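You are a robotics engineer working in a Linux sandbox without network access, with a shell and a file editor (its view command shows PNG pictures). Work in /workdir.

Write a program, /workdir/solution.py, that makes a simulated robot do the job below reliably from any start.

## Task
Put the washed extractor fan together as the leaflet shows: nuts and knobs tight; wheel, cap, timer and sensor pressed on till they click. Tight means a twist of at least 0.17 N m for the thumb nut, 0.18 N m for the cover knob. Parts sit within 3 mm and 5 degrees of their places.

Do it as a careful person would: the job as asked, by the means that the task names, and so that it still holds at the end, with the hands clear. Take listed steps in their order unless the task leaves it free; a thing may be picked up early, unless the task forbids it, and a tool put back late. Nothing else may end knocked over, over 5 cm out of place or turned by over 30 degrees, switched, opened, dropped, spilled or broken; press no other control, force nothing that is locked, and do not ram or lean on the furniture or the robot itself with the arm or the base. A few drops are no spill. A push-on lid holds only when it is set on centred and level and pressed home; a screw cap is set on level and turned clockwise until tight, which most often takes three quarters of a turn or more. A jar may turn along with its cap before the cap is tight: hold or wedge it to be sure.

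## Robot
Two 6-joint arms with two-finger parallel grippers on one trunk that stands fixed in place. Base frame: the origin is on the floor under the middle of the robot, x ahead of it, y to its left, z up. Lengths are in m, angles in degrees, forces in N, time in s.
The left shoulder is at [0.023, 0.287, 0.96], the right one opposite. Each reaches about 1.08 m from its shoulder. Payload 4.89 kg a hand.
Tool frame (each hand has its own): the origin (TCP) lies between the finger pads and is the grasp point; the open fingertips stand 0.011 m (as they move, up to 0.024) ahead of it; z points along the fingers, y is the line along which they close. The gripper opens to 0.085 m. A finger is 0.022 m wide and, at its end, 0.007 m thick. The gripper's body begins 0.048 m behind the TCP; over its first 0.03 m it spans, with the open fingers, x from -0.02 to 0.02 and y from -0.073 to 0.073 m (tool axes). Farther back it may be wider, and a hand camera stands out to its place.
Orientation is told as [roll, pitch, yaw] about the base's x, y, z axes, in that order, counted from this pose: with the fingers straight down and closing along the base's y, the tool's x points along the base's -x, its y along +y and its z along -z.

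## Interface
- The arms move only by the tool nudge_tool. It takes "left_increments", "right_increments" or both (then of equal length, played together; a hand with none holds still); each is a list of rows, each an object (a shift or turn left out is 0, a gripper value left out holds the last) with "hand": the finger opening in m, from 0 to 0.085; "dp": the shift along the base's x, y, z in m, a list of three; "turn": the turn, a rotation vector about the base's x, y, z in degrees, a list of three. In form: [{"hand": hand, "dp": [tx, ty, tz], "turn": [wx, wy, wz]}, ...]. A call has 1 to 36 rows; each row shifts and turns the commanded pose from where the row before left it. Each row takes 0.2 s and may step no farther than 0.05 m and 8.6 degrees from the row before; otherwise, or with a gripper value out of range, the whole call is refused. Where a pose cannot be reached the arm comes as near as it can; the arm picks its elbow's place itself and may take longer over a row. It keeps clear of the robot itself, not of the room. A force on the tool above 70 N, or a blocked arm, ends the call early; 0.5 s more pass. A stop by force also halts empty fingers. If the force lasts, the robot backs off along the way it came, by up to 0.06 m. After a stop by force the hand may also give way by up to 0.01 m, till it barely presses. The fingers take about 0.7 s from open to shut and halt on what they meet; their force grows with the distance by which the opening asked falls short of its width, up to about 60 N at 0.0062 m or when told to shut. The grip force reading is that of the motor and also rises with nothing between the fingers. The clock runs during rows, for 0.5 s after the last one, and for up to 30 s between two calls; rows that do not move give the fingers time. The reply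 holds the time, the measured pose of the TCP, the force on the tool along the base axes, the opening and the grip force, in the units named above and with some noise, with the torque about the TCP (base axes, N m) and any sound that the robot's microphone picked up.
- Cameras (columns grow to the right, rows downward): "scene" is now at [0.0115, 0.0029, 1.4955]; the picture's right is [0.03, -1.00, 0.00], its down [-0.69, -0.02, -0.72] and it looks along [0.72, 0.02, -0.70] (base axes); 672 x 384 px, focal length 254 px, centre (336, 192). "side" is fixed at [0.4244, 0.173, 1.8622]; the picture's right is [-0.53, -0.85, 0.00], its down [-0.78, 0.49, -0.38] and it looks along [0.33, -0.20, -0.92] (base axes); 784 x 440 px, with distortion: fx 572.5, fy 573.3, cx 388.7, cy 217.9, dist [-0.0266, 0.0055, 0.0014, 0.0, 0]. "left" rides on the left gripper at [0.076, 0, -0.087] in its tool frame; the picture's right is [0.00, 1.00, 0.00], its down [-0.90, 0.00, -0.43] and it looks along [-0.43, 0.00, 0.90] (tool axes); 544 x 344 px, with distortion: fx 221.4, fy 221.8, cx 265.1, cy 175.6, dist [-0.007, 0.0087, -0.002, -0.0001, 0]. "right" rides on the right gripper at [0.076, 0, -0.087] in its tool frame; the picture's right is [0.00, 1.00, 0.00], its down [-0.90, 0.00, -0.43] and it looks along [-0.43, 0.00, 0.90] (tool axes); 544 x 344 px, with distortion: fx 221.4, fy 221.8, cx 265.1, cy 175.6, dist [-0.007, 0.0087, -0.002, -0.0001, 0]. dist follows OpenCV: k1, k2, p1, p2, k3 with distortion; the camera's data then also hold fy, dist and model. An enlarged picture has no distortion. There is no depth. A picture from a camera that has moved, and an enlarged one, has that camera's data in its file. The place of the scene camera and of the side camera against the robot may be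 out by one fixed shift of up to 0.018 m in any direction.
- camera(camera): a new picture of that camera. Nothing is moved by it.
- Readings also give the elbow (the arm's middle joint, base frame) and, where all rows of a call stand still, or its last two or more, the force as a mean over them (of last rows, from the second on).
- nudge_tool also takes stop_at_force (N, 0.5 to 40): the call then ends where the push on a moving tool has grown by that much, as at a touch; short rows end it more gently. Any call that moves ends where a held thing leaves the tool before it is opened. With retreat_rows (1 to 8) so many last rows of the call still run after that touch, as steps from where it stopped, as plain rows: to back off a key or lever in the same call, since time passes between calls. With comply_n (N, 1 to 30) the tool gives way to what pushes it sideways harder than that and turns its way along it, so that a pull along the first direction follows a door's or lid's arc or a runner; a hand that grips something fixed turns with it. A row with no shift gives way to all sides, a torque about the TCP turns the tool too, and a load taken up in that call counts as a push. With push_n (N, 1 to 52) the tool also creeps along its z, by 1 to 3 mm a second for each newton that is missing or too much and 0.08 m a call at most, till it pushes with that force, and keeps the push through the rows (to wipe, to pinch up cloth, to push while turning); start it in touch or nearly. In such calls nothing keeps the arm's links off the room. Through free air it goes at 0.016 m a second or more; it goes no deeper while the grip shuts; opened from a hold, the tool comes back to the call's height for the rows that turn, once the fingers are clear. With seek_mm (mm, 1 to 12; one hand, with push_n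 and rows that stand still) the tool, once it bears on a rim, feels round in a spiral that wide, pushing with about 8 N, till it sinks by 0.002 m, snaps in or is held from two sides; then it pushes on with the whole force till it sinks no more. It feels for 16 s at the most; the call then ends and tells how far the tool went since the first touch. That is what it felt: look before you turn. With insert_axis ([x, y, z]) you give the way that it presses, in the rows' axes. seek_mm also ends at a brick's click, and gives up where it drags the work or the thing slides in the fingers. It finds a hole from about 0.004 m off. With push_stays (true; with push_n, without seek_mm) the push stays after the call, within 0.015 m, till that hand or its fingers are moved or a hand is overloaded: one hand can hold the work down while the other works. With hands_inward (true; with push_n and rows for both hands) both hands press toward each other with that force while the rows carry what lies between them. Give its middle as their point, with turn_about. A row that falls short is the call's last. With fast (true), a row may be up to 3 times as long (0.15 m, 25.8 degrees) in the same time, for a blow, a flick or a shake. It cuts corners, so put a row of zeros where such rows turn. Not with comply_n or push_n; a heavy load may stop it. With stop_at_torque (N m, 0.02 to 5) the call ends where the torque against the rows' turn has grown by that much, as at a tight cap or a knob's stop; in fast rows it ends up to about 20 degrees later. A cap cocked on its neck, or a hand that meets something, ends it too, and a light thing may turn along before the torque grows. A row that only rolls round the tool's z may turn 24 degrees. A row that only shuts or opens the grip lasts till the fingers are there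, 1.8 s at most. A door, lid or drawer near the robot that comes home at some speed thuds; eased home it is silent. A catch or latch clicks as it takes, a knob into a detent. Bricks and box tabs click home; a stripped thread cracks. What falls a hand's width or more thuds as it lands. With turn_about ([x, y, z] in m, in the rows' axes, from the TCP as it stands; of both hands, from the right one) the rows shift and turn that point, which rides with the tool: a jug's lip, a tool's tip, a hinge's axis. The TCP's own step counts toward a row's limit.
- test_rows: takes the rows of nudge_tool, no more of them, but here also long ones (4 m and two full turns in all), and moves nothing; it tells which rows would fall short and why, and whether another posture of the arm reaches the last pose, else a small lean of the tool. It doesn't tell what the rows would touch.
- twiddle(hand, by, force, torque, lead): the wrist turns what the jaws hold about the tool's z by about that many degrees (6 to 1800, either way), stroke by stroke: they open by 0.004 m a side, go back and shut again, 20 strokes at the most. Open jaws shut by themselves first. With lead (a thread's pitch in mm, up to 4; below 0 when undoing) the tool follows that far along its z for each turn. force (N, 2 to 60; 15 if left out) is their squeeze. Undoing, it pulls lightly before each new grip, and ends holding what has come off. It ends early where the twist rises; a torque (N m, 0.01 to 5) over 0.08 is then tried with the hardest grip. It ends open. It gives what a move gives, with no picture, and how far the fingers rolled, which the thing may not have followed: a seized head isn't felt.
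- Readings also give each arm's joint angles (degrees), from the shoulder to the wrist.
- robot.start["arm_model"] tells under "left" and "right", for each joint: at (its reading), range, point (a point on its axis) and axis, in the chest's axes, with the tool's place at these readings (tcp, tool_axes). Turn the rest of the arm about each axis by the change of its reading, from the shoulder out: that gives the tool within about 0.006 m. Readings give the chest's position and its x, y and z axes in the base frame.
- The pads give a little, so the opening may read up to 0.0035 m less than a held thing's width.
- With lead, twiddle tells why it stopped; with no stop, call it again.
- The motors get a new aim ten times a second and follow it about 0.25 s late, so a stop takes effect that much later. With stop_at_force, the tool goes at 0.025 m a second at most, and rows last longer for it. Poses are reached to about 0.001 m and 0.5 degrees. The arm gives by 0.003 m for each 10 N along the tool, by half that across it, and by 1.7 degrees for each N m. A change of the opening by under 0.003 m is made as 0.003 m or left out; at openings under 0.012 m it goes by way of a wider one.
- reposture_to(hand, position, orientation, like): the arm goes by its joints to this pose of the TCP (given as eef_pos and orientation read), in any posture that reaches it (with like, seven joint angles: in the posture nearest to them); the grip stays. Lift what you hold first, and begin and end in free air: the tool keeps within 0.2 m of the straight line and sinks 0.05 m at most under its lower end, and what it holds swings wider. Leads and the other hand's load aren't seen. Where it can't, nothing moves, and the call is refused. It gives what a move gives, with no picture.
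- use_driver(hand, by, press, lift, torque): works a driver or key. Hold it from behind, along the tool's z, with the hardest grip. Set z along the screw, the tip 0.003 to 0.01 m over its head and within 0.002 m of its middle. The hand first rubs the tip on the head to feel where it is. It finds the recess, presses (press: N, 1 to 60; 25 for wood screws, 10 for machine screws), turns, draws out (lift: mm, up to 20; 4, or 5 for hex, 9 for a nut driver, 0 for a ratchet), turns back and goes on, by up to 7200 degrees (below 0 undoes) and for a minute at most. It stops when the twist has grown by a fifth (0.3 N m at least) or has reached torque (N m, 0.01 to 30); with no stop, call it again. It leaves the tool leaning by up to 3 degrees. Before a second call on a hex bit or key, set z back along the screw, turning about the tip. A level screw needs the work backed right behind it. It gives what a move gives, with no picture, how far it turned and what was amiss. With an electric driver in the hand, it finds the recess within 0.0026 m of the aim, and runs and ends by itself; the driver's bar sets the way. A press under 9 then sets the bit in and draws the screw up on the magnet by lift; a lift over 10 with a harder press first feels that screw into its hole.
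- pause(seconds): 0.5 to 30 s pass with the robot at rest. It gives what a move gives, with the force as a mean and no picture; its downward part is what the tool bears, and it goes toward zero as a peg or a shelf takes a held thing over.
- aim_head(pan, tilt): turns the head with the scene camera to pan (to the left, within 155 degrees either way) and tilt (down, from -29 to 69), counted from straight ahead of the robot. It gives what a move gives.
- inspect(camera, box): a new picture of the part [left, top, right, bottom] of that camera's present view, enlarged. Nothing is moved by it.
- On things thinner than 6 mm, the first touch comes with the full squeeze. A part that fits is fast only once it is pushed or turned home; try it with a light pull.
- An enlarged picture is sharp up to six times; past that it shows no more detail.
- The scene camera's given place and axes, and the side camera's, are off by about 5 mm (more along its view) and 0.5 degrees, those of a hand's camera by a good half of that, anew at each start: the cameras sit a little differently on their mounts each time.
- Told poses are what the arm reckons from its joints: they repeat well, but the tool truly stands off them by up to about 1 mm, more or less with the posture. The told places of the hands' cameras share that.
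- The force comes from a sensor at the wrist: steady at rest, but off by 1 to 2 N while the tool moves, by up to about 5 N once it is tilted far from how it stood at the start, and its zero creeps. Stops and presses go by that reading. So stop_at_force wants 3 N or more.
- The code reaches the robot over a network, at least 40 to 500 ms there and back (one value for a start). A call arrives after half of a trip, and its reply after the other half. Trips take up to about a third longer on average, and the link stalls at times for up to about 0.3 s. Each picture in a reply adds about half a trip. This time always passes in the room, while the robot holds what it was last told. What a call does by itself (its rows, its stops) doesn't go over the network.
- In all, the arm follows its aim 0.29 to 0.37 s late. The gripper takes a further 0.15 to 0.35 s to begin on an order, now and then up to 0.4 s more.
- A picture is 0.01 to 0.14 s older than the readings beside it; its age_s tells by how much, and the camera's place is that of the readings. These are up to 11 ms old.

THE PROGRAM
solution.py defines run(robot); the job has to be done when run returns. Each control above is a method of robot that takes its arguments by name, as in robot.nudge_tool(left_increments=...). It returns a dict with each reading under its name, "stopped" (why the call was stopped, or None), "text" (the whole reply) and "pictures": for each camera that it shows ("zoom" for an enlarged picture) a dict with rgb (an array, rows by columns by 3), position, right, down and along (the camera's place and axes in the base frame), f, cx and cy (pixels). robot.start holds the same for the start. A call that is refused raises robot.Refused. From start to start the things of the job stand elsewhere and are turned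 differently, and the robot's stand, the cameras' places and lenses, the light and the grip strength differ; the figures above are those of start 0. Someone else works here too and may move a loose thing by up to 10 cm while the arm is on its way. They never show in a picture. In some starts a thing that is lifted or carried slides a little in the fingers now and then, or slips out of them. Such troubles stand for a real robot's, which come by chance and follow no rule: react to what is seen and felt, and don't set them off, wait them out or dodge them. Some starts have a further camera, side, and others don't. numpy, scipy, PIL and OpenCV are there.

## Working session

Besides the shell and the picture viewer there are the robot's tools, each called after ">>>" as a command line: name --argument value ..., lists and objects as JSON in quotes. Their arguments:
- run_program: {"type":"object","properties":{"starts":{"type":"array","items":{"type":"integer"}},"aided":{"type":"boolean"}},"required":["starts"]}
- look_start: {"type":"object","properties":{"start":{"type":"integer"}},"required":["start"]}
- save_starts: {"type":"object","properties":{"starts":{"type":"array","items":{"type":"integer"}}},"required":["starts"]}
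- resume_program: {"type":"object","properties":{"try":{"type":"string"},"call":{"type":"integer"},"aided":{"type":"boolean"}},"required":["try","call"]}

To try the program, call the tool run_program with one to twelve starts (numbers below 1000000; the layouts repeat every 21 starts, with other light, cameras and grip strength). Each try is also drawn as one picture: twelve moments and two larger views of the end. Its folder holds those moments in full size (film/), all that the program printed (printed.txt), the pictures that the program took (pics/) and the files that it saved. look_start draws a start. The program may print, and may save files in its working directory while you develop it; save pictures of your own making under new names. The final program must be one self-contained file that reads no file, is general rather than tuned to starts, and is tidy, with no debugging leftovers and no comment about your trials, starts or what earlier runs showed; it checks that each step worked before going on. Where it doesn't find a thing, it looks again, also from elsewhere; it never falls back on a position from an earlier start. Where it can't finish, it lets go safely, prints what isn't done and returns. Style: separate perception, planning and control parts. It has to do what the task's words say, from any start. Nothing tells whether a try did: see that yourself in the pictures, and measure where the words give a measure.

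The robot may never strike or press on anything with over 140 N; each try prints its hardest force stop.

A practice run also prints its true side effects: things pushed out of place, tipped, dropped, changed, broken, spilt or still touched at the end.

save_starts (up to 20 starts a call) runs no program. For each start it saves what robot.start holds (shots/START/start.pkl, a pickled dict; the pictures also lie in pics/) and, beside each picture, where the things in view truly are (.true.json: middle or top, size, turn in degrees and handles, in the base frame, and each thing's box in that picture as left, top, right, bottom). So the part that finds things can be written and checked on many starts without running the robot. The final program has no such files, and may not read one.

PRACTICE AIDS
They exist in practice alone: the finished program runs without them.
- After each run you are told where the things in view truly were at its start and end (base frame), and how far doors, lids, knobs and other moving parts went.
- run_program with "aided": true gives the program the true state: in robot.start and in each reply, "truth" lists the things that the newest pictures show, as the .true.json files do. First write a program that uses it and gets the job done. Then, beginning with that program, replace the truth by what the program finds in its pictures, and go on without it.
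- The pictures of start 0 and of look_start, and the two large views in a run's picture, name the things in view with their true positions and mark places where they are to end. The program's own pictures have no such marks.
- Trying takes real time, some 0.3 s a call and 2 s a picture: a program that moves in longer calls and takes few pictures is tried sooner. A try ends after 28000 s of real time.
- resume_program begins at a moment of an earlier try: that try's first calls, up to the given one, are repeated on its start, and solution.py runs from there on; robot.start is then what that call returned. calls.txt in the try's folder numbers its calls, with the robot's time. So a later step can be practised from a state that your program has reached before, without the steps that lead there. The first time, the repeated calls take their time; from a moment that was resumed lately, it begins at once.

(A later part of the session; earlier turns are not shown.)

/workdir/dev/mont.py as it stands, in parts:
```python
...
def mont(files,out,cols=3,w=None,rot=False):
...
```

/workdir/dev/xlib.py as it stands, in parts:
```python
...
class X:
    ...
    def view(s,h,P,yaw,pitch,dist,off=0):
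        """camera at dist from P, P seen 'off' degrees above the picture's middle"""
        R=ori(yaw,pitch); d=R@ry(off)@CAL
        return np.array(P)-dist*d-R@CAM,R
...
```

View /tmp/a.jpg

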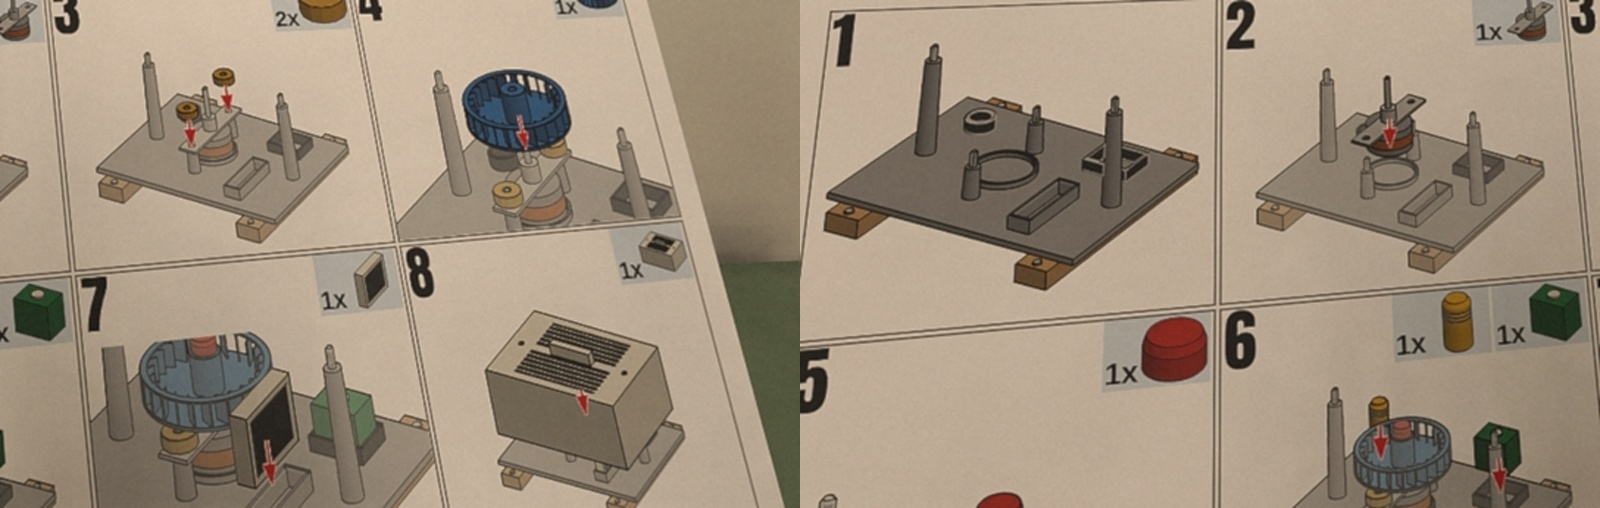

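View /tmp/b.jpg

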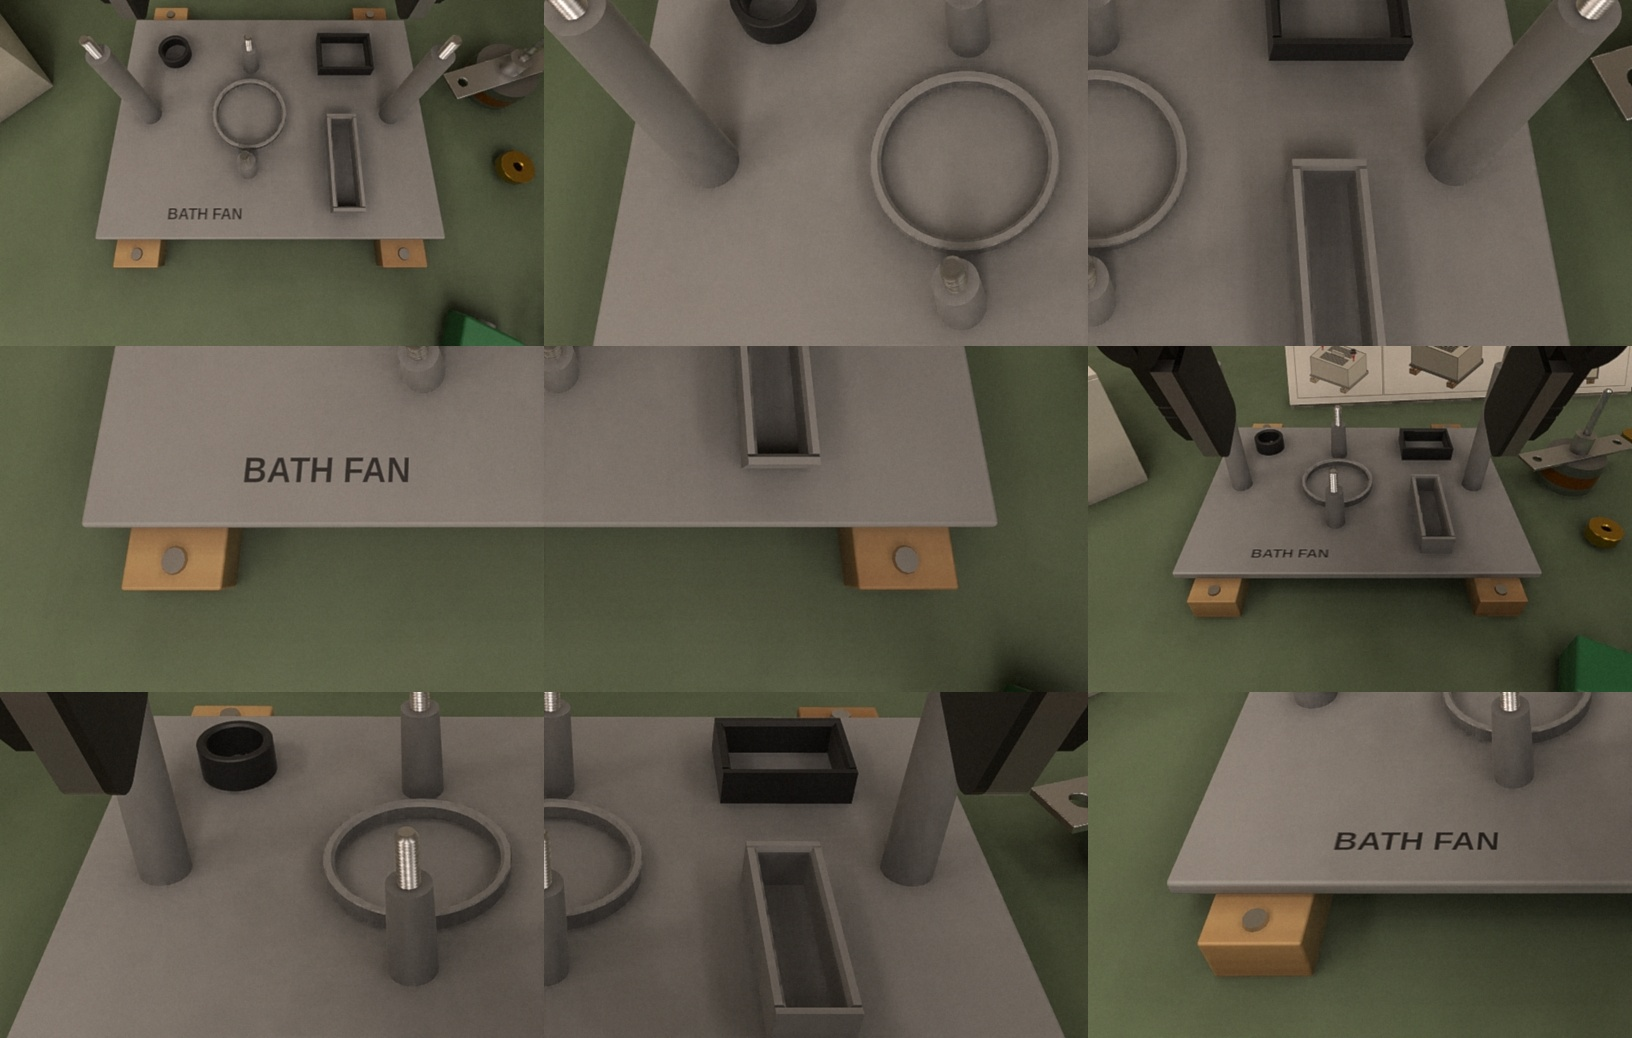

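View /tmp/c.jpg

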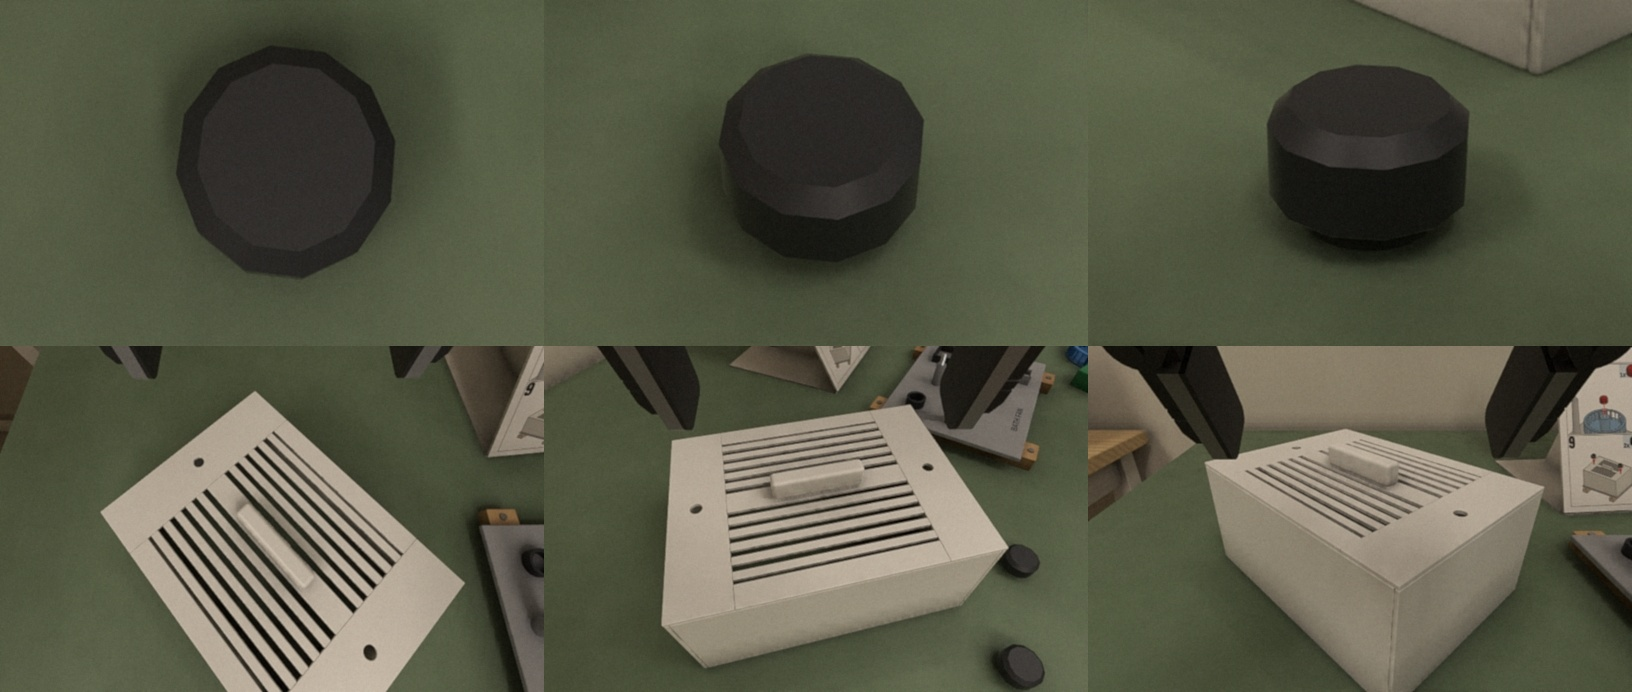

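```bash
cd /workdir; cat > /tmp/c.py <<'E'
import pickle,numpy as np
from scipy.spatial.transform import Rotation as Rot
np.set_printoptions(precision=4,suppress=True,linewidth=200)
L=pickle.load(open('runs/004_start0/log.pkl','rb'))
last=None
for e in L:
    p=e['pic']; 
    if last is not None and np.allclose(last,e['pos']): 
        if e['tag']=='plate' and e is L[2] or e is L[3] or e is L[4]: print('    ',e['rot'].T@(p['position']-e['pos']), p['f'],p['cx'],p['cy'],e['box'],p['rgb'].shape)
        continue
    last=e['pos']
    C=np.array([p['right'],p['down'],p['along']]).T
    print(e['hand'],e['rot'].T@(p['position']-e['pos']),Rot.from_matrix(e['rot'].T@C).as_euler('xyz',degrees=True).round(2),p['f'],p['cx'],p['cy'],e.get('box'),p['rgb'].shape)
for s in range(6):
    d=pickle.load(open(f'shots/{s}/start.pkl','rb'))
    for h in ('left','right'):
        p=d['pictures'][h]; print(s,h,p['position']-d[h+'_eef_pos'],p['along'],p['f'],p['cx'],p['cy'],p['dist'], np.array(d['arm_model'][h]['tcp'])+d['chest position']-d[h+'_eef_pos'])
E
python3 /tmp/c.py
```

```text
right [ 0.0769 -0.0003 -0.0869] [-25.46  -0.03  89.96] 221.4 265.1 175.6 None (344, 544, 3)
right [ 0.0769 -0.0001 -0.0865] [-25.44  -0.    90.01] 358.9 272.9 268.5 [97, 10, 432, 222] (346, 544, 3)
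     [ 0.0769 -0.0001 -0.0865] 925.1 67.2 278.9 [249, 109, 379, 191] (346, 544, 3)
     [ 0.0769 -0.0001 -0.0865] 918.2 482.2 280.3 [149, 108, 280, 191] (346, 544, 3)
     [ 0.0769 -0.0001 -0.0866] 802.2 69.2 526.6 [246, 30, 396, 125] (346, 544, 3)
right [ 0.0768 -0.0006 -0.0864] [-25.54  -0.02  89.99] 365.4 272.9 238.9 [100, 31, 429, 239] (346, 544, 3)
right [ 0.0763 -0.0005 -0.087 ] [-25.55   0.01  90.03] 358.8 271.2 268.4 [98, 10, 433, 222] (346, 544, 3)
right [ 0.0769 -0.0004 -0.0868] [-25.45   0.01  89.99] 372.1 272.8 174.8 [103, 72, 426, 276] (346, 544, 3)
right [ 0.0766  0.0006 -0.0865] [-25.39   0.04  90.01] 366.4 273.7 236.6 [100, 33, 428, 240] (346, 544, 3)
right [ 0.0761  0.0005 -0.0868] [-25.44   0.06  90.03] 365.4 272.9 237.3 [100, 32, 429, 240] (346, 544, 3)
right [ 0.0757 -0.0001 -0.0868] [-25.5    0.03  90.04] 366.4 273.7 237.5 [100, 32, 428, 240] (346, 544, 3)
left [ 0.0768  0.0009 -0.088 ] [-25.46  -0.05  89.98] 358.9 272.9 268.5 [97, 10, 432, 222] (346, 544, 3)
left [ 0.0757  0.0009 -0.0881] [-25.45  -0.01  90.08] 366.4 272.1 237.5 [101, 32, 429, 240] (346, 544, 3)
left [ 0.0753 -0.0004 -0.0884] [-25.5    0.02  90.01] 358.9 272.9 268.5 [97, 10, 432, 222] (346, 544, 3)
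left [ 0.076   0.0008 -0.088 ] [-25.41  -0.02  89.95] 373.3 273.7 173.1 [103, 73, 425, 277] (346, 544, 3)
left [ 0.0772  0.0003 -0.088 ] [-25.53   0.    90.02] 366.4 273.7 235.0 [100, 34, 428, 241] (346, 544, 3)
left [ 0.0769 -0.0008 -0.088 ] [-25.51  -0.01  90.05] 366.4 273.7 239.1 [100, 31, 428, 239] (346, 544, 3)
left [ 0.076  -0.0012 -0.088 ] [-25.54   0.06  90.01] 366.4 272.1 238.3 [101, 32, 429, 239] (346, 544, 3)
left [ 0.0767  0.0013 -0.088 ] [-25.41  -0.07  90.08] 1324.1 275.6 656.1 [219, 66, 310, 123] (346, 544, 3)
left [ 0.0752  0.0005 -0.0876] [-25.39  -0.02  89.98] 1322.4 275.3 289.3 [219, 127, 310, 185] (346, 544, 3)
left [ 0.0772  0.0005 -0.0883] [-25.51  -0.07  89.99] 1322.9 275.3 286.5 [219, 128, 310, 185] (346, 544, 3)
left [ 0.076   0.0009 -0.0879] [-25.39  -0.1   90.  ] 1336.1 278.5 179.1 [219, 146, 309, 203] (346, 544, 3)
left [ 0.0767  0.0013 -0.0881] [-25.46  -0.08  90.  ] 322.6 272.7 257.1 [78, 0, 451, 212] (346, 544, 3)
left [ 0.0753  0.0009 -0.0878] [-25.43  -0.04  90.02] 341.6 272.1 203.8 [89, 44, 441, 266] (346, 544, 3)
left [ 0.0771  0.0004 -0.0881] [-25.52  -0.07  89.97] 342.6 272.8 202.4 [89, 45, 440, 267] (346, 544, 3)
left [ 0.0756  0.0008 -0.0877] [-25.45  -0.02  89.98] 343.6 272.0 173.1 [90, 64, 440, 286] (346, 544, 3)
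0 left [-0.0768  0.0011  0.0879] [ 0.4301 -0.0009 -0.9028] 221.4 265.1 175.6 [-0.007   0.0087 -0.002  -0.0001  0.    ] [ 0.      0.     -0.0003]
0 right [-0.077  -0.0001  0.0866] [ 0.4304 -0.0008 -0.9026] 221.4 265.1 175.6 [-0.007   0.0087 -0.002  -0.0001  0.    ] [-0.0001  0.     -0.0001]
1 left [-0.0756 -0.0002  0.0879] [ 0.4307  0.0008 -0.9024] 221.4 265.1 175.6 [-0.007   0.0087 -0.002  -0.0001  0.    ] [-0.0004 -0.0001  0.0001]
1 right [-0.0762  0.0003  0.0868] [ 0.4302  0.0012 -0.9027] 221.4 265.1 175.6 [-0.007   0.0087 -0.002  -0.0001  0.    ] [-0.0003  0.      0.    ]
2 left [-0.0775  0.0005  0.088 ] [ 0.4331  0.0006 -0.9014] 221.4 265.1 175.6 [-0.007   0.0087 -0.002  -0.0001  0.    ] [-0.0001  0.      0.0002]
2 right [-0.0768 -0.0002  0.0867] [ 0.4325  0.0003 -0.9016] 221.4 265.1 175.6 [-0.007   0.0087 -0.002  -0.0001  0.    ] [-0.0001  0.      0.    ]
3 left [-0.0765 -0.0009  0.0877] [ 0.432  -0.0008 -0.9019] 221.4 265.1 175.6 [-0.007   0.0087 -0.002  -0.0001  0.    ] [ 0.     -0.0003 -0.0002]
3 right [-0.076   0.      0.0867] [ 0.4321 -0.0006 -0.9019] 221.4 265.1 175.6 [-0.007   0.0087 -0.002  -0.0001  0.    ] [-0.0001  0.      0.    ]
4 left [-0.077   0.0011  0.0878] [ 0.4325  0.0006 -0.9016] 221.4 265.1 175.6 [-0.007   0.0087 -0.002  -0.0001  0.    ] [0.0002 0.0001 0.    ]
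4 right [-0.0769  0.      0.0867] [ 0.4311  0.0019 -0.9023] 221.4 265.1 175.6 [-0.007   0.0087 -0.002  -0.0001  0.    ] [0.0001 0.0002 0.0001]
5 left [-0.0761  0.0009  0.0876] [ 0.431  -0.0028 -0.9023] 221.4 265.1 175.6 [-0.007   0.0087 -0.002  -0.0001  0.    ] [ 0.0001  0.     -0.0003]
5 right [-0.0768  0.0003  0.0868] [ 0.431  -0.0015 -0.9024] 221.4 265.1 175.6 [-0.007   0.0087 -0.002  -0.0001  0.    ] [0.     0.0001 0.0001]
```

```bash
cd /workdir; ls . dev runs; cat > /tmp/o.py <<'E'
import pickle,numpy as np,cv2
L=pickle.load(open('runs/004_start0/log.pkl','rb'))
def ortho(p,z,c,half,res):
    n=int(2*half/res); g=(np.arange(n)-n/2)*res
    X=c[0]-g[:,None]+0*g[None]; Y=c[1]-g[None]+0*g[:,None]
    d=np.stack([X,Y,0*X+z],-1)-p['position']
    a=d@p['along']; u=p['cx']+p['f']*(d@p['right'])/a; v=p['cy']+p['f']*(d@p['down'])/a
    return cv2.remap(p['rgb'][:,:,::-1],u.astype('f4'),v.astype('f4'),cv2.INTER_CUBIC)
pl=[e for e in L if e['tag']=='plate'][::5]
out=[]
for z in (0.758,):
    for i in (0,6):
        im=ortho(pl[i]['pic'],z,(0.77,0.0),0.14,0.00035)
        for k in range(-14,15,2):
            q=int(400-k*0.01/0.00035); cv2.line(im,(q,0),(q,12),(0,255,255)); cv2.putText(im,str(k),(q-8,25),0,0.4,(0,255,255)); cv2.line(im,(0,q),(12,q),(0,255,255)); cv2.putText(im,str(k),(14,q+4),0,0.4,(0,255,255))
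        out.append(im)
cv2.imwrite('/tmp/a.jpg',np.hstack(out))
E
python3 /tmp/o.py
```

```text
.:
dev
pics
runs
shots
solution.py
start0

dev:
e1.py
e2.py
mont.py
xlib.py

runs:
002_start0
003_start0
004_start0
```

View /tmp/a.jpg

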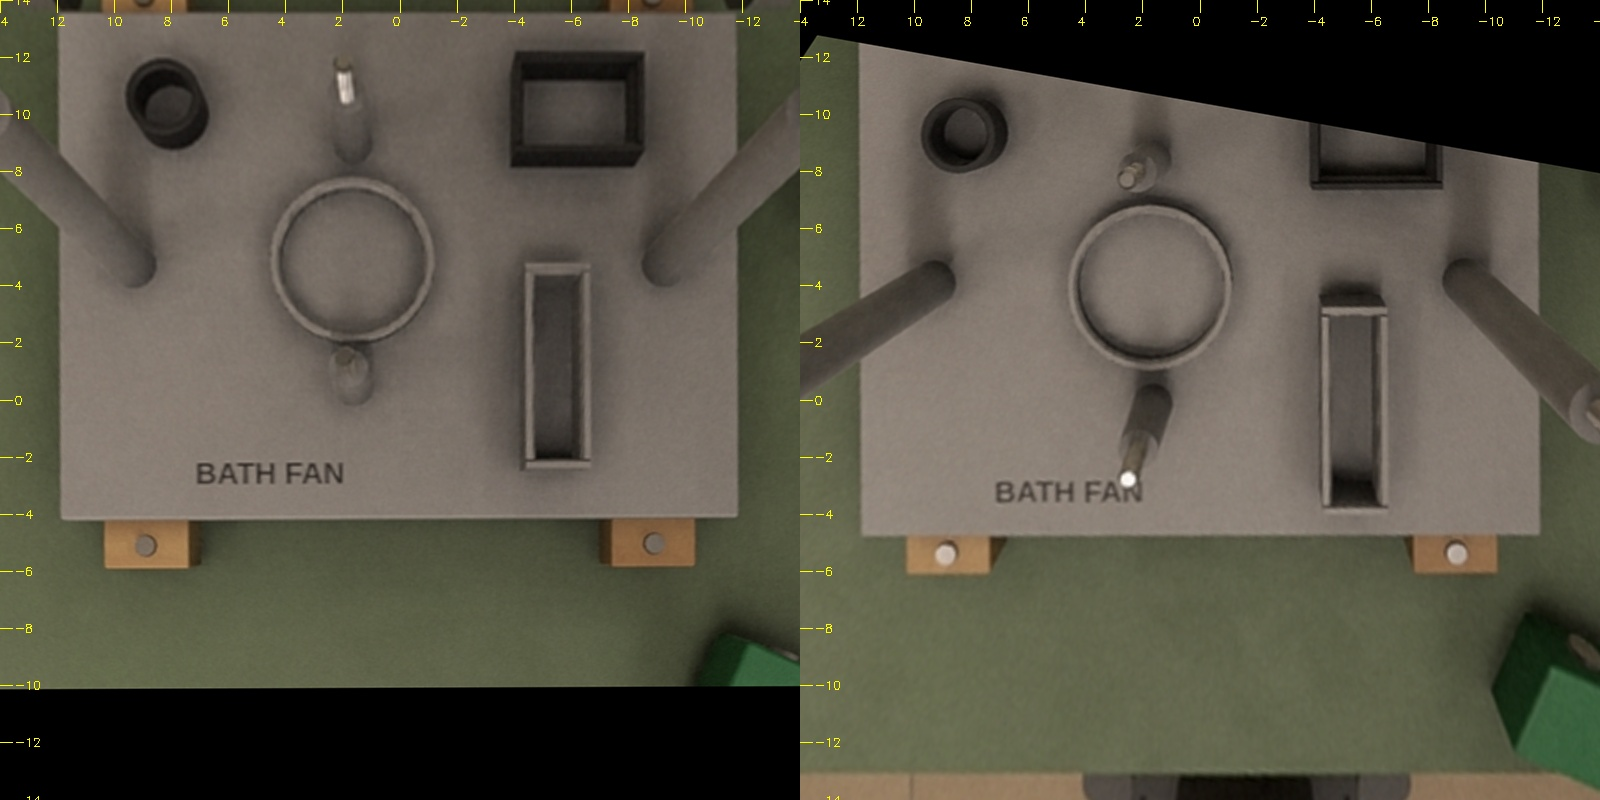

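```bash
mkdir -p /workdir/dev/src; cd /workdir/dev/src; cat > 10_geometry.py <<'E'


# ======================================================================================
# Geometry: poses are 4 x 4 matrices, lengths are in m, angles in degrees
# ======================================================================================

MM = 0.001
UP = np.array([0.0, 0.0, 1.0])
TOOL_DOWN = np.diag([-1.0, 1.0, -1.0])


def unit(v):
    v = np.asarray(v, float)
    return v / np.maximum(np.linalg.norm(v, axis=-1, keepdims=True), 1e-12)


def turn(vector):
    """The rotation matrix of a rotation vector."""
    return cv2.Rodrigues(np.radians(np.asarray(vector, float)))[0]


def turn_vector(rotation):
    return Rotation.from_matrix(rotation).as_rotvec(degrees=True)


def rot_x(angle):
    return turn([angle, 0, 0])


def rot_y(angle):
    return turn([0, angle, 0])


def rot_z(angle):
    return turn([0, 0, angle])


def pose(position=(0, 0, 0), rotation=None):
    result = np.eye(4)
    result[:3, 3] = position
    if rotation is not None:
        result[:3, :3] = rotation
    return result


def inverse(frame):
    return pose(-frame[:3, :3].T @ frame[:3, 3], frame[:3, :3].T)


def apply(frame, points):
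    return np.asarray(points, float) @ frame[:3, :3].T + frame[:3, 3]


def shifted(frame, shift):
    return pose(frame[:3, 3] + shift, frame[:3, :3])


def small_pose(six):
    """The pose of a shift in mm and a rotation vector."""
    return pose(np.asarray(six[:3]) * MM, turn(six[3:6]))


def wrap(angle, period=360.0):
    return (angle + period / 2) % period - period / 2


def heading(vector):
    return math.degrees(math.atan2(vector[1], vector[0]))


def angle_between(a, b):
    return math.degrees(math.acos(np.clip(unit(a) @ unit(b), -1, 1)))


def tool_rotation(yaw, pitch=0.0):
    """Fingers down, then pitched about their closing line and turned about the vertical."""
    return rot_z(yaw) @ rot_y(pitch) @ TOOL_DOWN
E
cat > 20_shapes.py <<'E'


# ======================================================================================
# Shapes: wire models for finding things, with the solids that hide the wires
# ======================================================================================

def ring_points(radius, count, phase=0.0):
    angles = np.radians(phase) + np.arange(count) * 2 * np.pi / count
    return radius * np.stack([np.cos(angles), np.sin(angles)], 1)


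def rectangle(size_x, size_y):
    return np.array([[1, 1], [-1, 1], [-1, -1], [1, -1]]) * [size_x / 2, size_y / 2]


def prism_planes(outline, low, high):
    """Rows (n, d) with n.x <= d inside an upright prism over a convex outline."""
    side = np.roll(outline, -1, 0) - outline
    normals = unit(np.stack([side[:, 1], -side[:, 0], 0 * side[:, 0]], 1))
    walls = np.c_[normals, (normals[:, :2] * outline).sum(1)]
    return np.vstack([walls, [0, 0, 1, high], [0, 0, -1, -low]])


def ray_span(planes, starts, rays):
    """Where each ray enters and leaves a convex solid, as multiples of its length."""
    speed = rays @ planes[:, :3].T
    room = planes[:, 3] - starts @ planes[:, :3].T
    at = room / np.where(np.abs(speed) < 1e-12, 1e-12, speed)
    return np.where(speed < 0, at, -np.inf).max(1), np.where(speed >= 0, at, np.inf).min(1)


class Shape:
    """A rigid thing, built in mm from upright boxes, prisms and turned profiles."""

    SKIN = 0.25 * MM

    def __init__(self, spacing=1.5):
        self.spacing = spacing * MM
        self.points, self.tangents = np.zeros((0, 3)), np.zeros((0, 3))
        self.cones = []
        self.solids = []
        self.corners = np.zeros((0, 3))

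    def _wire(self, points, tangents):
        self.points = np.vstack([self.points, points])
        self.tangents = np.vstack([self.tangents, unit(tangents)])

    def _steps(self, length):
        count = max(2, int(length / self.spacing + 0.37))
        return (np.arange(count)[:, None] + 0.5) / count

    def line(self, a, b, trim=0.0):
        a, b = np.array(a) * MM, np.array(b) * MM
        cut = unit(b - a) * trim * MM
        points = a + cut + self._steps(np.linalg.norm(b - a)) * (b - a - 2 * cut)
        self._wire(points, np.tile(b - a, (len(points), 1)))
        return self

    def circle(self, radius, z, at=(0, 0)):
        flat = ring_points(1.0, max(12, len(self._steps(2 * np.pi * radius * MM))))
        self._wire(np.c_[flat * radius + at, np.full(len(flat), z)] * MM,
                   np.c_[-flat[:, 1], flat[:, 0], np.zeros(len(flat))])
        return self

    def loop(self, outline, z, trim=0.0):
        for a, b in zip(outline, np.roll(outline, -1, 0)):
            self.line([*a, z], [*b, z], trim)
        return self

    def solid(self, outline, low, high, cavity=None):
        outer = prism_planes(outline * MM, low * MM, high * MM)
        inner = None if cavity is None else prism_planes(cavity * MM, low * MM - 1, high * MM + 1)
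        self.solids.append((outer, inner))
        levels = [np.c_[outline, np.full(len(outline), z)] for z in (low, high)]
        self.corners = np.vstack([self.corners, np.vstack(levels) * MM])
        return self

    def prism(self, outline, low, high, cavity=None, foot=True, trim=0.0):
        self.solid(outline, low, high, cavity).loop(outline, high, trim)
        if foot:
            self.loop(outline, low, trim)
        if cavity is not None:
            self.loop(cavity, high, trim)
        if len(outline) == 4 and high - low > 6:
            for corner in outline:
                self.line([*corner, low], [*corner, high], max(trim, 1.0))
        return self

    def turned(self, profile, at=(0, 0), bore=None, rims=None):
        """A profile of (radius, z) from the bottom up; rims lists the corners that show as edges."""
        cavity = None if bore is None else ring_points(bore, 24) + at
        for (r0, z0), (r1, z1) in zip(profile, profile[1:]):
            if z1 > z0:
                self.solid(ring_points(min(r0, r1), 24) + at, z0, z1, cavity)
                self.cones.append((np.array(at) * MM, r0 * MM, z0 * MM, r1 * MM, z1 * MM))
        for index in range(len(profile)) if rims is None else rims:
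            self.circle(*profile[index], at)
        if bore is not None:
            self.circle(bore, profile[-1][1], at)
        return self

    def wires(self, eye):
        """Points and directions of the edges and of the outlines that round faces show to an eye."""
        points, tangents = [self.points], [self.tangents]
        for at, r0, z0, r1, z1 in self.cones:
            away = eye[:2] - at
            grazing = (r0 + (r1 - r0) / (z1 - z0) * (eye[2] - z0)) / max(np.linalg.norm(away), 1e-9)
            if abs(grazing) > 0.95 or z1 - z0 < 1.5 * MM:
                continue
            for side in (1, -1):
                angle = math.atan2(away[1], away[0]) + side * math.acos(grazing)
                out = np.array([math.cos(angle), math.sin(angle)])
                a, b = np.r_[at + r0 * out, z0], np.r_[at + r1 * out, z1]
                points.append(a + self._steps(z1 - z0) * (b - a))
                tangents.append(np.tile(unit(b - a), (len(points[-1]), 1)))
        return np.vstack(points), np.vstack(tangents)

    def hides(self, points, eye, grow=-SKIN):
        """Which points this shape, grown all round by so much, hides from an eye."""
        rays = eye - points
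        hidden = np.zeros(len(points), bool)
        for outer, inner in self.solids:
            enter, leave = ray_span(outer + [0, 0, 0, grow], points, rays)
            enter, leave = np.maximum(enter, 0), np.minimum(leave, 1)
            hit = enter < leave
            if inner is not None and hit.any():
                hole_enter, hole_leave = ray_span(inner - [0, 0, 0, grow], points, rays)
                hit &= (hole_enter > enter) | (hole_leave < leave)
            hidden |= hit
        return hidden
E
cat > 30_edges.py <<'E'


# ======================================================================================
# Perception: pictures, and fitting shapes to the edges in them
# ======================================================================================

class Picture:
    """One picture without distortion, with the told pose of its camera."""

    def __init__(self, data):
        self.f, self.centre = float(data["f"]), np.array([data["cx"], data["cy"]], float)
        self.rgb = np.asarray(data["rgb"])
        if "dist" in data:
            lens = np.array([[self.f, 0, self.centre[0]], [0, data["fy"], self.centre[1]], [0, 0, 1]])
            plain = lens.copy()
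            plain[1, 1] = self.f
            self.rgb = cv2.undistort(self.rgb, lens, np.asarray(data["dist"], float), None, plain)
        axes = np.array([data["right"], data["down"], data["along"]], float).T
        self.told = pose(data["position"], Rotation.from_matrix(axes).as_matrix())
        self.size = np.array(self.rgb.shape[1::-1])
        self._blurred = {}

    def features(self, blur):
        """Log brightness and two colour channels, in which shadows show little."""
        blur = round(blur * 2) / 2
        if blur not in self._blurred:
            log = np.log(cv2.GaussianBlur(self.rgb.astype(np.float32), (0, 0), blur) + 14)
            mix = np.array([[0.33, 0.34, 0.33], [1.2, -1.2, 0], [-0.5, -0.5, 1.0]], np.float32)
            self._blurred[blur] = cv2.transform(log, mix)
        return self._blurred[blur]

    def project(self, points):
        """Pixels of points that are given in the camera's frame."""
        return points[..., :2] / np.maximum(points[..., 2:], 1e-3) * self.f + self.centre - PIXEL_MIDDLE

    def rays(self, pixels):
        flat = (np.asarray(pixels, float) + PIXEL_MIDDLE - self.centre) / self.f
        return np.concatenate([flat, np.ones_like(flat[..., :1])], -1)

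    def contains(self, pixels, border=3):
        return ((pixels >= border) & (pixels <= self.size - 1 - border)).all(-1)


def sample(image, pixels):
    flat = pixels.reshape(len(pixels), -1, 2).astype(np.float32)
    values = cv2.remap(image, flat, None, cv2.INTER_LINEAR, borderMode=cv2.BORDER_REPLICATE)
    return values.reshape(*pixels.shape[:-1], -1)


def visible_wires(picture, shape, in_camera, screens=()):
    """The wire points in view, with their pixels and the directions across them.

    screens are (shape, pose in the camera, margin) of the other things that may hide them.
    """
    eye = inverse(in_camera)[:3, 3]
    points, tangents = shape.wires(eye)
    seen = apply(in_camera, points)
    pixels = picture.project(seen)
    along = picture.project(apply(in_camera, points + tangents * MM)) - pixels
    keep = picture.contains(pixels) & (seen[:, 2] > 0.02)
    keep &= np.linalg.norm(along, axis=1) > 0.15 * MM * picture.f / np.maximum(seen[:, 2], 0.02)
    keep[keep] = ~shape.hides(points[keep], eye)
    for screen, screen_pose, margin in screens:
        into = inverse(screen_pose)
        keep[keep] = ~screen.hides(apply(into, seen[keep]), into[:3, 3], margin)
    along = unit(along[keep])
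    return points[keep], pixels[keep], np.c_[-along[:, 1], along[:, 0]], keep


def find_edges(picture, pixels, across, reach):
    """For each pixel the offset of the likeliest edge across it, and how clear that edge is (0 to 1)."""
    step = max(0.5, reach / 10)
    blur = max(1.0, step)
    count = int(math.ceil((reach + 1.5) / step)) + 1
    offsets = np.arange(-count, count + 1) * step
    along = np.c_[across[:, 1], -across[:, 0]]
    grid = (pixels[:, None, None] + across[:, None, None] * offsets[:, None, None]
            + along[:, None, None] * (np.array([-2.0, 0.0, 2.0]) * blur)[:, None])
    profile = sample(picture.features(blur), grid).mean(2)
    slope = np.linalg.norm(profile[:, 2:] - profile[:, :-2], axis=2) * (blur + 0.5) / step
    before, middle, after = slope[:, :-2], slope[:, 1:-1], slope[:, 2:]
    clear = middle ** 2 / (middle ** 2 + FAINT_EDGE ** 2)
    offsets = offsets[2:-2]
    merit = np.where((middle > before) & (middle >= after), clear * middle ** 0.3, 0)
    best = np.argmax(merit * np.exp(-1.5 * (offsets / reach) ** 2), 1)
    rows = np.arange(len(pixels))
    low, peak, high = before[rows, best], middle[rows, best], after[rows, best]
    fine = np.clip(0.5 * (low - high) / np.minimum(low - 2 * peak + high, -1e-9), -0.5, 0.5)
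    return offsets[best] + fine * step, np.where(merit[rows, best] > 0, clear[rows, best], 0)


Sight = namedtuple("Sight", "picture shape place screens")
Fit = namedtuple("Fit", "values support share")


def fit_edges(sights, spread, reaches=(4, 2.5, 1.5, 1, 0.7, 0.5), start=None):
    """Find the values for which the shapes' wires lie on the pictures' edges.

    Each sight's place(values) gives its shape's pose in its camera. spread tells how far from
    zero each value is expected, reaches how far (mm) edges are sought in each round. The
    support is the part of the wires in view that found an edge, the share the part in view.
    """
    spread = np.asarray(spread, float)
    values = np.zeros(len(spread)) if start is None else np.array(start, float)
    support = share = 0.0
    for reach in reaches:
        slopes, misses, clears, scales, total = [], [], [], [], 0
        for sight in sights:
            in_camera = sight.place(values)
            points, pixels, across, keep = visible_wires(sight.picture, sight.shape, in_camera, sight.screens)
            total += len(keep)
            if len(points) < 5:
                continue
            per_mm = sight.picture.f * MM / np.median(apply(in_camera, points)[:, 2])
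            offsets, clear = find_edges(sight.picture, pixels, across, max(1.5, reach * per_mm))
            moved = [sight.picture.project(apply(sight.place(values + nudge), points)) - pixels
                     for nudge in np.eye(len(values)) * 0.01]
            slopes.append((np.array(moved) * across).sum(2).T / 0.01 / per_mm)
            misses.append(offsets / per_mm)
            clears.append(clear)
            scales.append(np.full(len(points), max(0.35 * reach, 0.5 / per_mm)))
        if not slopes:
            return Fit(values, 0.0, 0.0)
        slope, miss, clear, scale = (np.concatenate(part) for part in (slopes, misses, clears, scales))
        change = np.zeros(len(values))
        for _ in range(6):
            weight = clear / (1 + ((miss - slope @ change) / scale) ** 2) ** 2 / (4 * scale) ** 2
            normal = (slope.T * weight) @ slope + np.diag(spread ** -2)
            change = np.linalg.solve(normal, (slope.T * weight) @ miss - values / spread ** 2)
        values = values + change
        support = float(np.mean(clear * np.exp(-0.125 * ((miss - slope @ change) / scale) ** 2)))
        share = len(miss) / total
    return Fit(values, support, share)
E
cat > 00_head.py <<'E'
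"""Puts the extractor fan together as its leaflet shows."""

import math
from collections import namedtuple

import cv2
import numpy as np
from scipy.spatial.transform import Rotation

PIXEL_MIDDLE = 0.5
FAINT_EDGE = 0.05
E
cd ..; cat > meas.py <<'E'
import pickle,glob,sys
for f in ('00_head','10_geometry','20_shapes','30_edges'): exec(open(f'/workdir/dev/src/{f}.py').read())
np.set_printoptions(precision=3,suppress=True,linewidth=200)
def draw(pic,shape,T,screens=(),scale=2,im=None,col=(0,255,255)):
    if im is None: im=cv2.resize(pic.rgb[:,:,::-1],None,fx=scale,fy=scale,interpolation=cv2.INTER_CUBIC)
    _,px,_,_=visible_wires(pic,shape,T,screens)
    for p in (px+0.5)*scale-0.5: cv2.circle(im,(int(p[0]*16),int(p[1]*16)),12,col,-1,cv2.LINE_AA,4)
    return im
def measure(views,build,dims,free,place,spread,reaches,start=None,verbose=True,screens=None):
    """joint fit of dims and pose values. place(values,view)->model in camera"""
    dims=dict(dims); spread=np.r_[spread,[3.0]*len(free)]; n=len(spread)-len(free)
    x=np.zeros(n) if start is None else np.array(start,float)
    for reach in reaches:
        sh=build(dims); shs=[build({**dims,k:dims[k]+1e-3}) for k in free]
        A,B,C,S=[],[],[],[]
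        for v in views:
            pic=v['P']; T=place(x,v)
            pts,px,ac,keep=visible_wires(pic,sh,T,screens(v) if screens else ())
            if len(pts)<5: continue
            per=pic.f*MM/np.median(apply(T,pts)[:,2])
            off,cl=find_edges(pic,px,ac,max(1.5,reach*per))
            J=[((pic.project(apply(place(x+d,v),pts))-px)*ac).sum(1)/0.01 for d in np.eye(n)*0.01]
            eye=inverse(T)[:3,3]
            for s in shs:
                w=s.wires(eye)[0]
                J.append(((pic.project(apply(T,w[keep]))-px)*ac).sum(1)/1e-3 if len(w)==len(keep) else 0*off)
            A.append(np.array(J).T/per);B.append(off/per);C.append(cl);S.append(np.full(len(off),max(.35*reach,.5/per)))
        A,B,C,S=[np.concatenate(q) for q in (A,B,C,S)]
        d=np.zeros(len(spread))
        for _ in range(6):
            w=C/(1+((B-A@d)/S)**2)**2/(4*S)**2
            N=(A.T*w)@A+np.diag(spread**-2.); d=np.linalg.solve(N,(A.T*w)@B-np.r_[x,np.zeros(len(free))]/spread**2)
        x=x+d[:n]
        for k,q in zip(free,d[n:]): dims[k]+=q
        r=B-A@d
    sd=np.sqrt(np.diag(np.linalg.inv(N)))
    if verbose:
        print('x',x,'medres',np.median(abs(r[C>.5])).round(3),'n',len(r))
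        print(', '.join(f'{k}={dims[k]:.2f}'+(f'(±{s:.1f})' if s>.15 else '') for k,s in zip(free,sd[n:])))
    return x,dims
def load(run):
    L=pickle.load(open(glob.glob(f'/workdir/runs/{run:03d}_*/log.pkl')[0],'rb'))
    for e in L: e['P']=Picture(e['pic'])
    return L
E
cat > m_plate.py <<'E'
exec(open('/workdir/dev/meas.py').read())
L=[e for e in load(4) if e['tag']=='plate']
def build(d):
    g=type('o',(),d); s=Shape(3)
    s.prism(rectangle(g.px,g.py),-g.pt,0,trim=2)
    s.turned([(g.ro,0),(g.ro,g.rh)],(g.rx,g.ry),bore=g.ri,rims=[1])
    for k in (1,-1):
        s.turned([(g.sr,0),(g.sr,g.sh),(g.tr,g.sh),(g.tr,g.st-1),(g.tr-1,g.st)],(g.rx+k*g.sx,g.ry),rims=[0,1,4])
        s.turned([(g.qr,0),(g.qr2,g.qh),(g.tr,g.qh),(g.tr,g.qt-1),(g.tr-1,g.qt)],(g.qx,k*g.qy),rims=[0,1,4])
        s.prism(rectangle(g.bx,g.by)+[0,k*g.bo],-g.bh,-g.pt,trim=1)
    s.turned([(g.hr,0),(g.hr,g.hh)],(g.hx,g.hy),bore=g.hi)
    s.prism(rectangle(g.tx,g.ty)+[g.t0,g.t1],0,g.th,cavity=rectangle(g.tix,g.tiy)+[g.t0,g.t1],trim=1)
    s.prism(rectangle(g.fx,g.fy)+[g.f0,g.f1],0,g.fh,cavity=rectangle(g.fix,g.fiy)+[g.f0,g.f1],trim=1)
    return s
D=dict(px=174,py=234,pt=5,ro=28,ri=25,rh=7,rx=0,ry=16,sr=7,sh=32,tr=3,st=48,sx=40,qr=8,qr2=8,qh=97,qt=112,qx=0,qy=91,bx=208,by=30,bo=88,bh=20,hr=13,hi=9.5,hh=14,hx=52,hy=78,tx=33,ty=43,tix=27,tiy=37,t0=52,t1=-60,th=14,fx=67,fy=21,fix=61,fiy=15,f0=-38,f1=-52,fh=22)
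def place(x,v):
    c=x[6:12] if v['hand']=='right' else x[12:18]
    o=x[18:21]*MM if v['hand']=='left' else np.zeros(3)
    return inverse(v['P'].told@small_pose(c))@pose(np.array([0.815,0,0.761])+o)@small_pose(x[:6])
sp=np.r_[[10,10,10,.01,.01,3],[3,3,3,.3,.3,.3]*2,[1,1,1]]
if __name__=='__main__':
    x,_=measure(L[::5],build,D,[],place,sp,(6,5,4,3,2))
    x,D=measure(L[::5],build,D,list(D),place,sp,(4,4,3,3,2,2,1.5),x)
    x,D=measure(L,build,D,list(D),place,sp,(2,1.5,1,1,.7,.5,.5),x)
    pickle.dump((x,D),open('/tmp/plate.pkl','wb'))
    from mont import mont
    mont([draw(L[i]['P'],build(D),place(x,L[i])) for i in (16,17,15,31)],'/tmp/a.jpg',2,900)
E
time python3 m_plate.py
```

```text
x [-0.998  0.177  1.339 -0.001 -0.001  0.121  0.822 -0.894 -0.401  0.14  -0.321 -0.02   1.451 -1.976  6.519  0.016  0.082  0.093  0.007  0.933  0.641] medres 0.486 n 15069

x [-0.603 -0.018  2.363 -0.001 -0.001 -0.023  1.513 -0.549 -3.216  0.054 -0.473  0.08   1.825 -1.504  3.622 -0.064 -0.011  0.207  0.025  0.938  0.79 ] medres 0.207 n 15134
px=175.73(±0.4), py=235.34(±0.5), pt=4.83(±0.3), ro=27.84, ri=24.92, rh=5.79(±0.3), rx=0.03, ry=16.05, sr=6.22, sh=30.56(±0.6), tr=3.06, st=46.29(±0.5), sx=41.81(±0.2), qr=7.69, qr2=6.61, qh=96.33(±0.4), qt=112.41(±0.4), qx=0.14, qy=91.82(±0.2), bx=208.93(±0.5), by=29.69(±0.2), bo=89.62(±0.2), bh=22.52(±0.6), hr=12.13, hi=9.06(±0.2), hh=11.14(±0.4), hx=52.26(±0.3), hy=78.01(±0.3), tx=37.17(±0.4), ty=42.44(±0.3), tix=27.99(±0.4), tiy=37.39(±0.6), t0=52.62(±0.2), t1=-59.90(±0.2), th=11.96(±0.4), fx=67.49(±0.4), fy=18.93(±0.2), fix=61.76(±0.5), fiy=18.87(±0.2), f0=-37.67(±0.2), f1=-53.19, fh=14.87(±0.3)
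x [-0.523 -0.033  1.948 -0.005 -0.005 -0.058  1.526 -0.623 -2.858  0.048 -0.478  0.105  1.884 -1.511  3.446 -0.104 -0.03   0.239  0.028  0.904  1.315] medres 0.165 n 31825
px=175.64(±0.2), py=235.16(±0.2), pt=4.42, ro=27.78, ri=24.61, rh=5.90, rx=0.03, ry=16.03, sr=6.13, sh=30.60, tr=3.00, st=46.63(±0.2), sx=41.86, qr=7.79, qr2=6.60, qh=96.58(±0.2), qt=112.62(±0.2), qx=0.07, qy=91.75, bx=208.65(±0.2), by=29.29, bo=89.62, bh=23.07(±0.2), hr=12.30, hi=9.18, hh=11.76(±0.2), hx=51.99, hy=77.83, tx=37.23, ty=42.69, tix=28.54, tiy=37.00(±0.2), t0=52.34, t1=-59.85, th=12.16, fx=67.31, fy=19.07, fix=60.88(±0.2), fiy=19.05, f0=-37.80, f1=-53.02, fh=14.72
real	0m31.955s
user	0m33.455s
sys	0m0.649s
```

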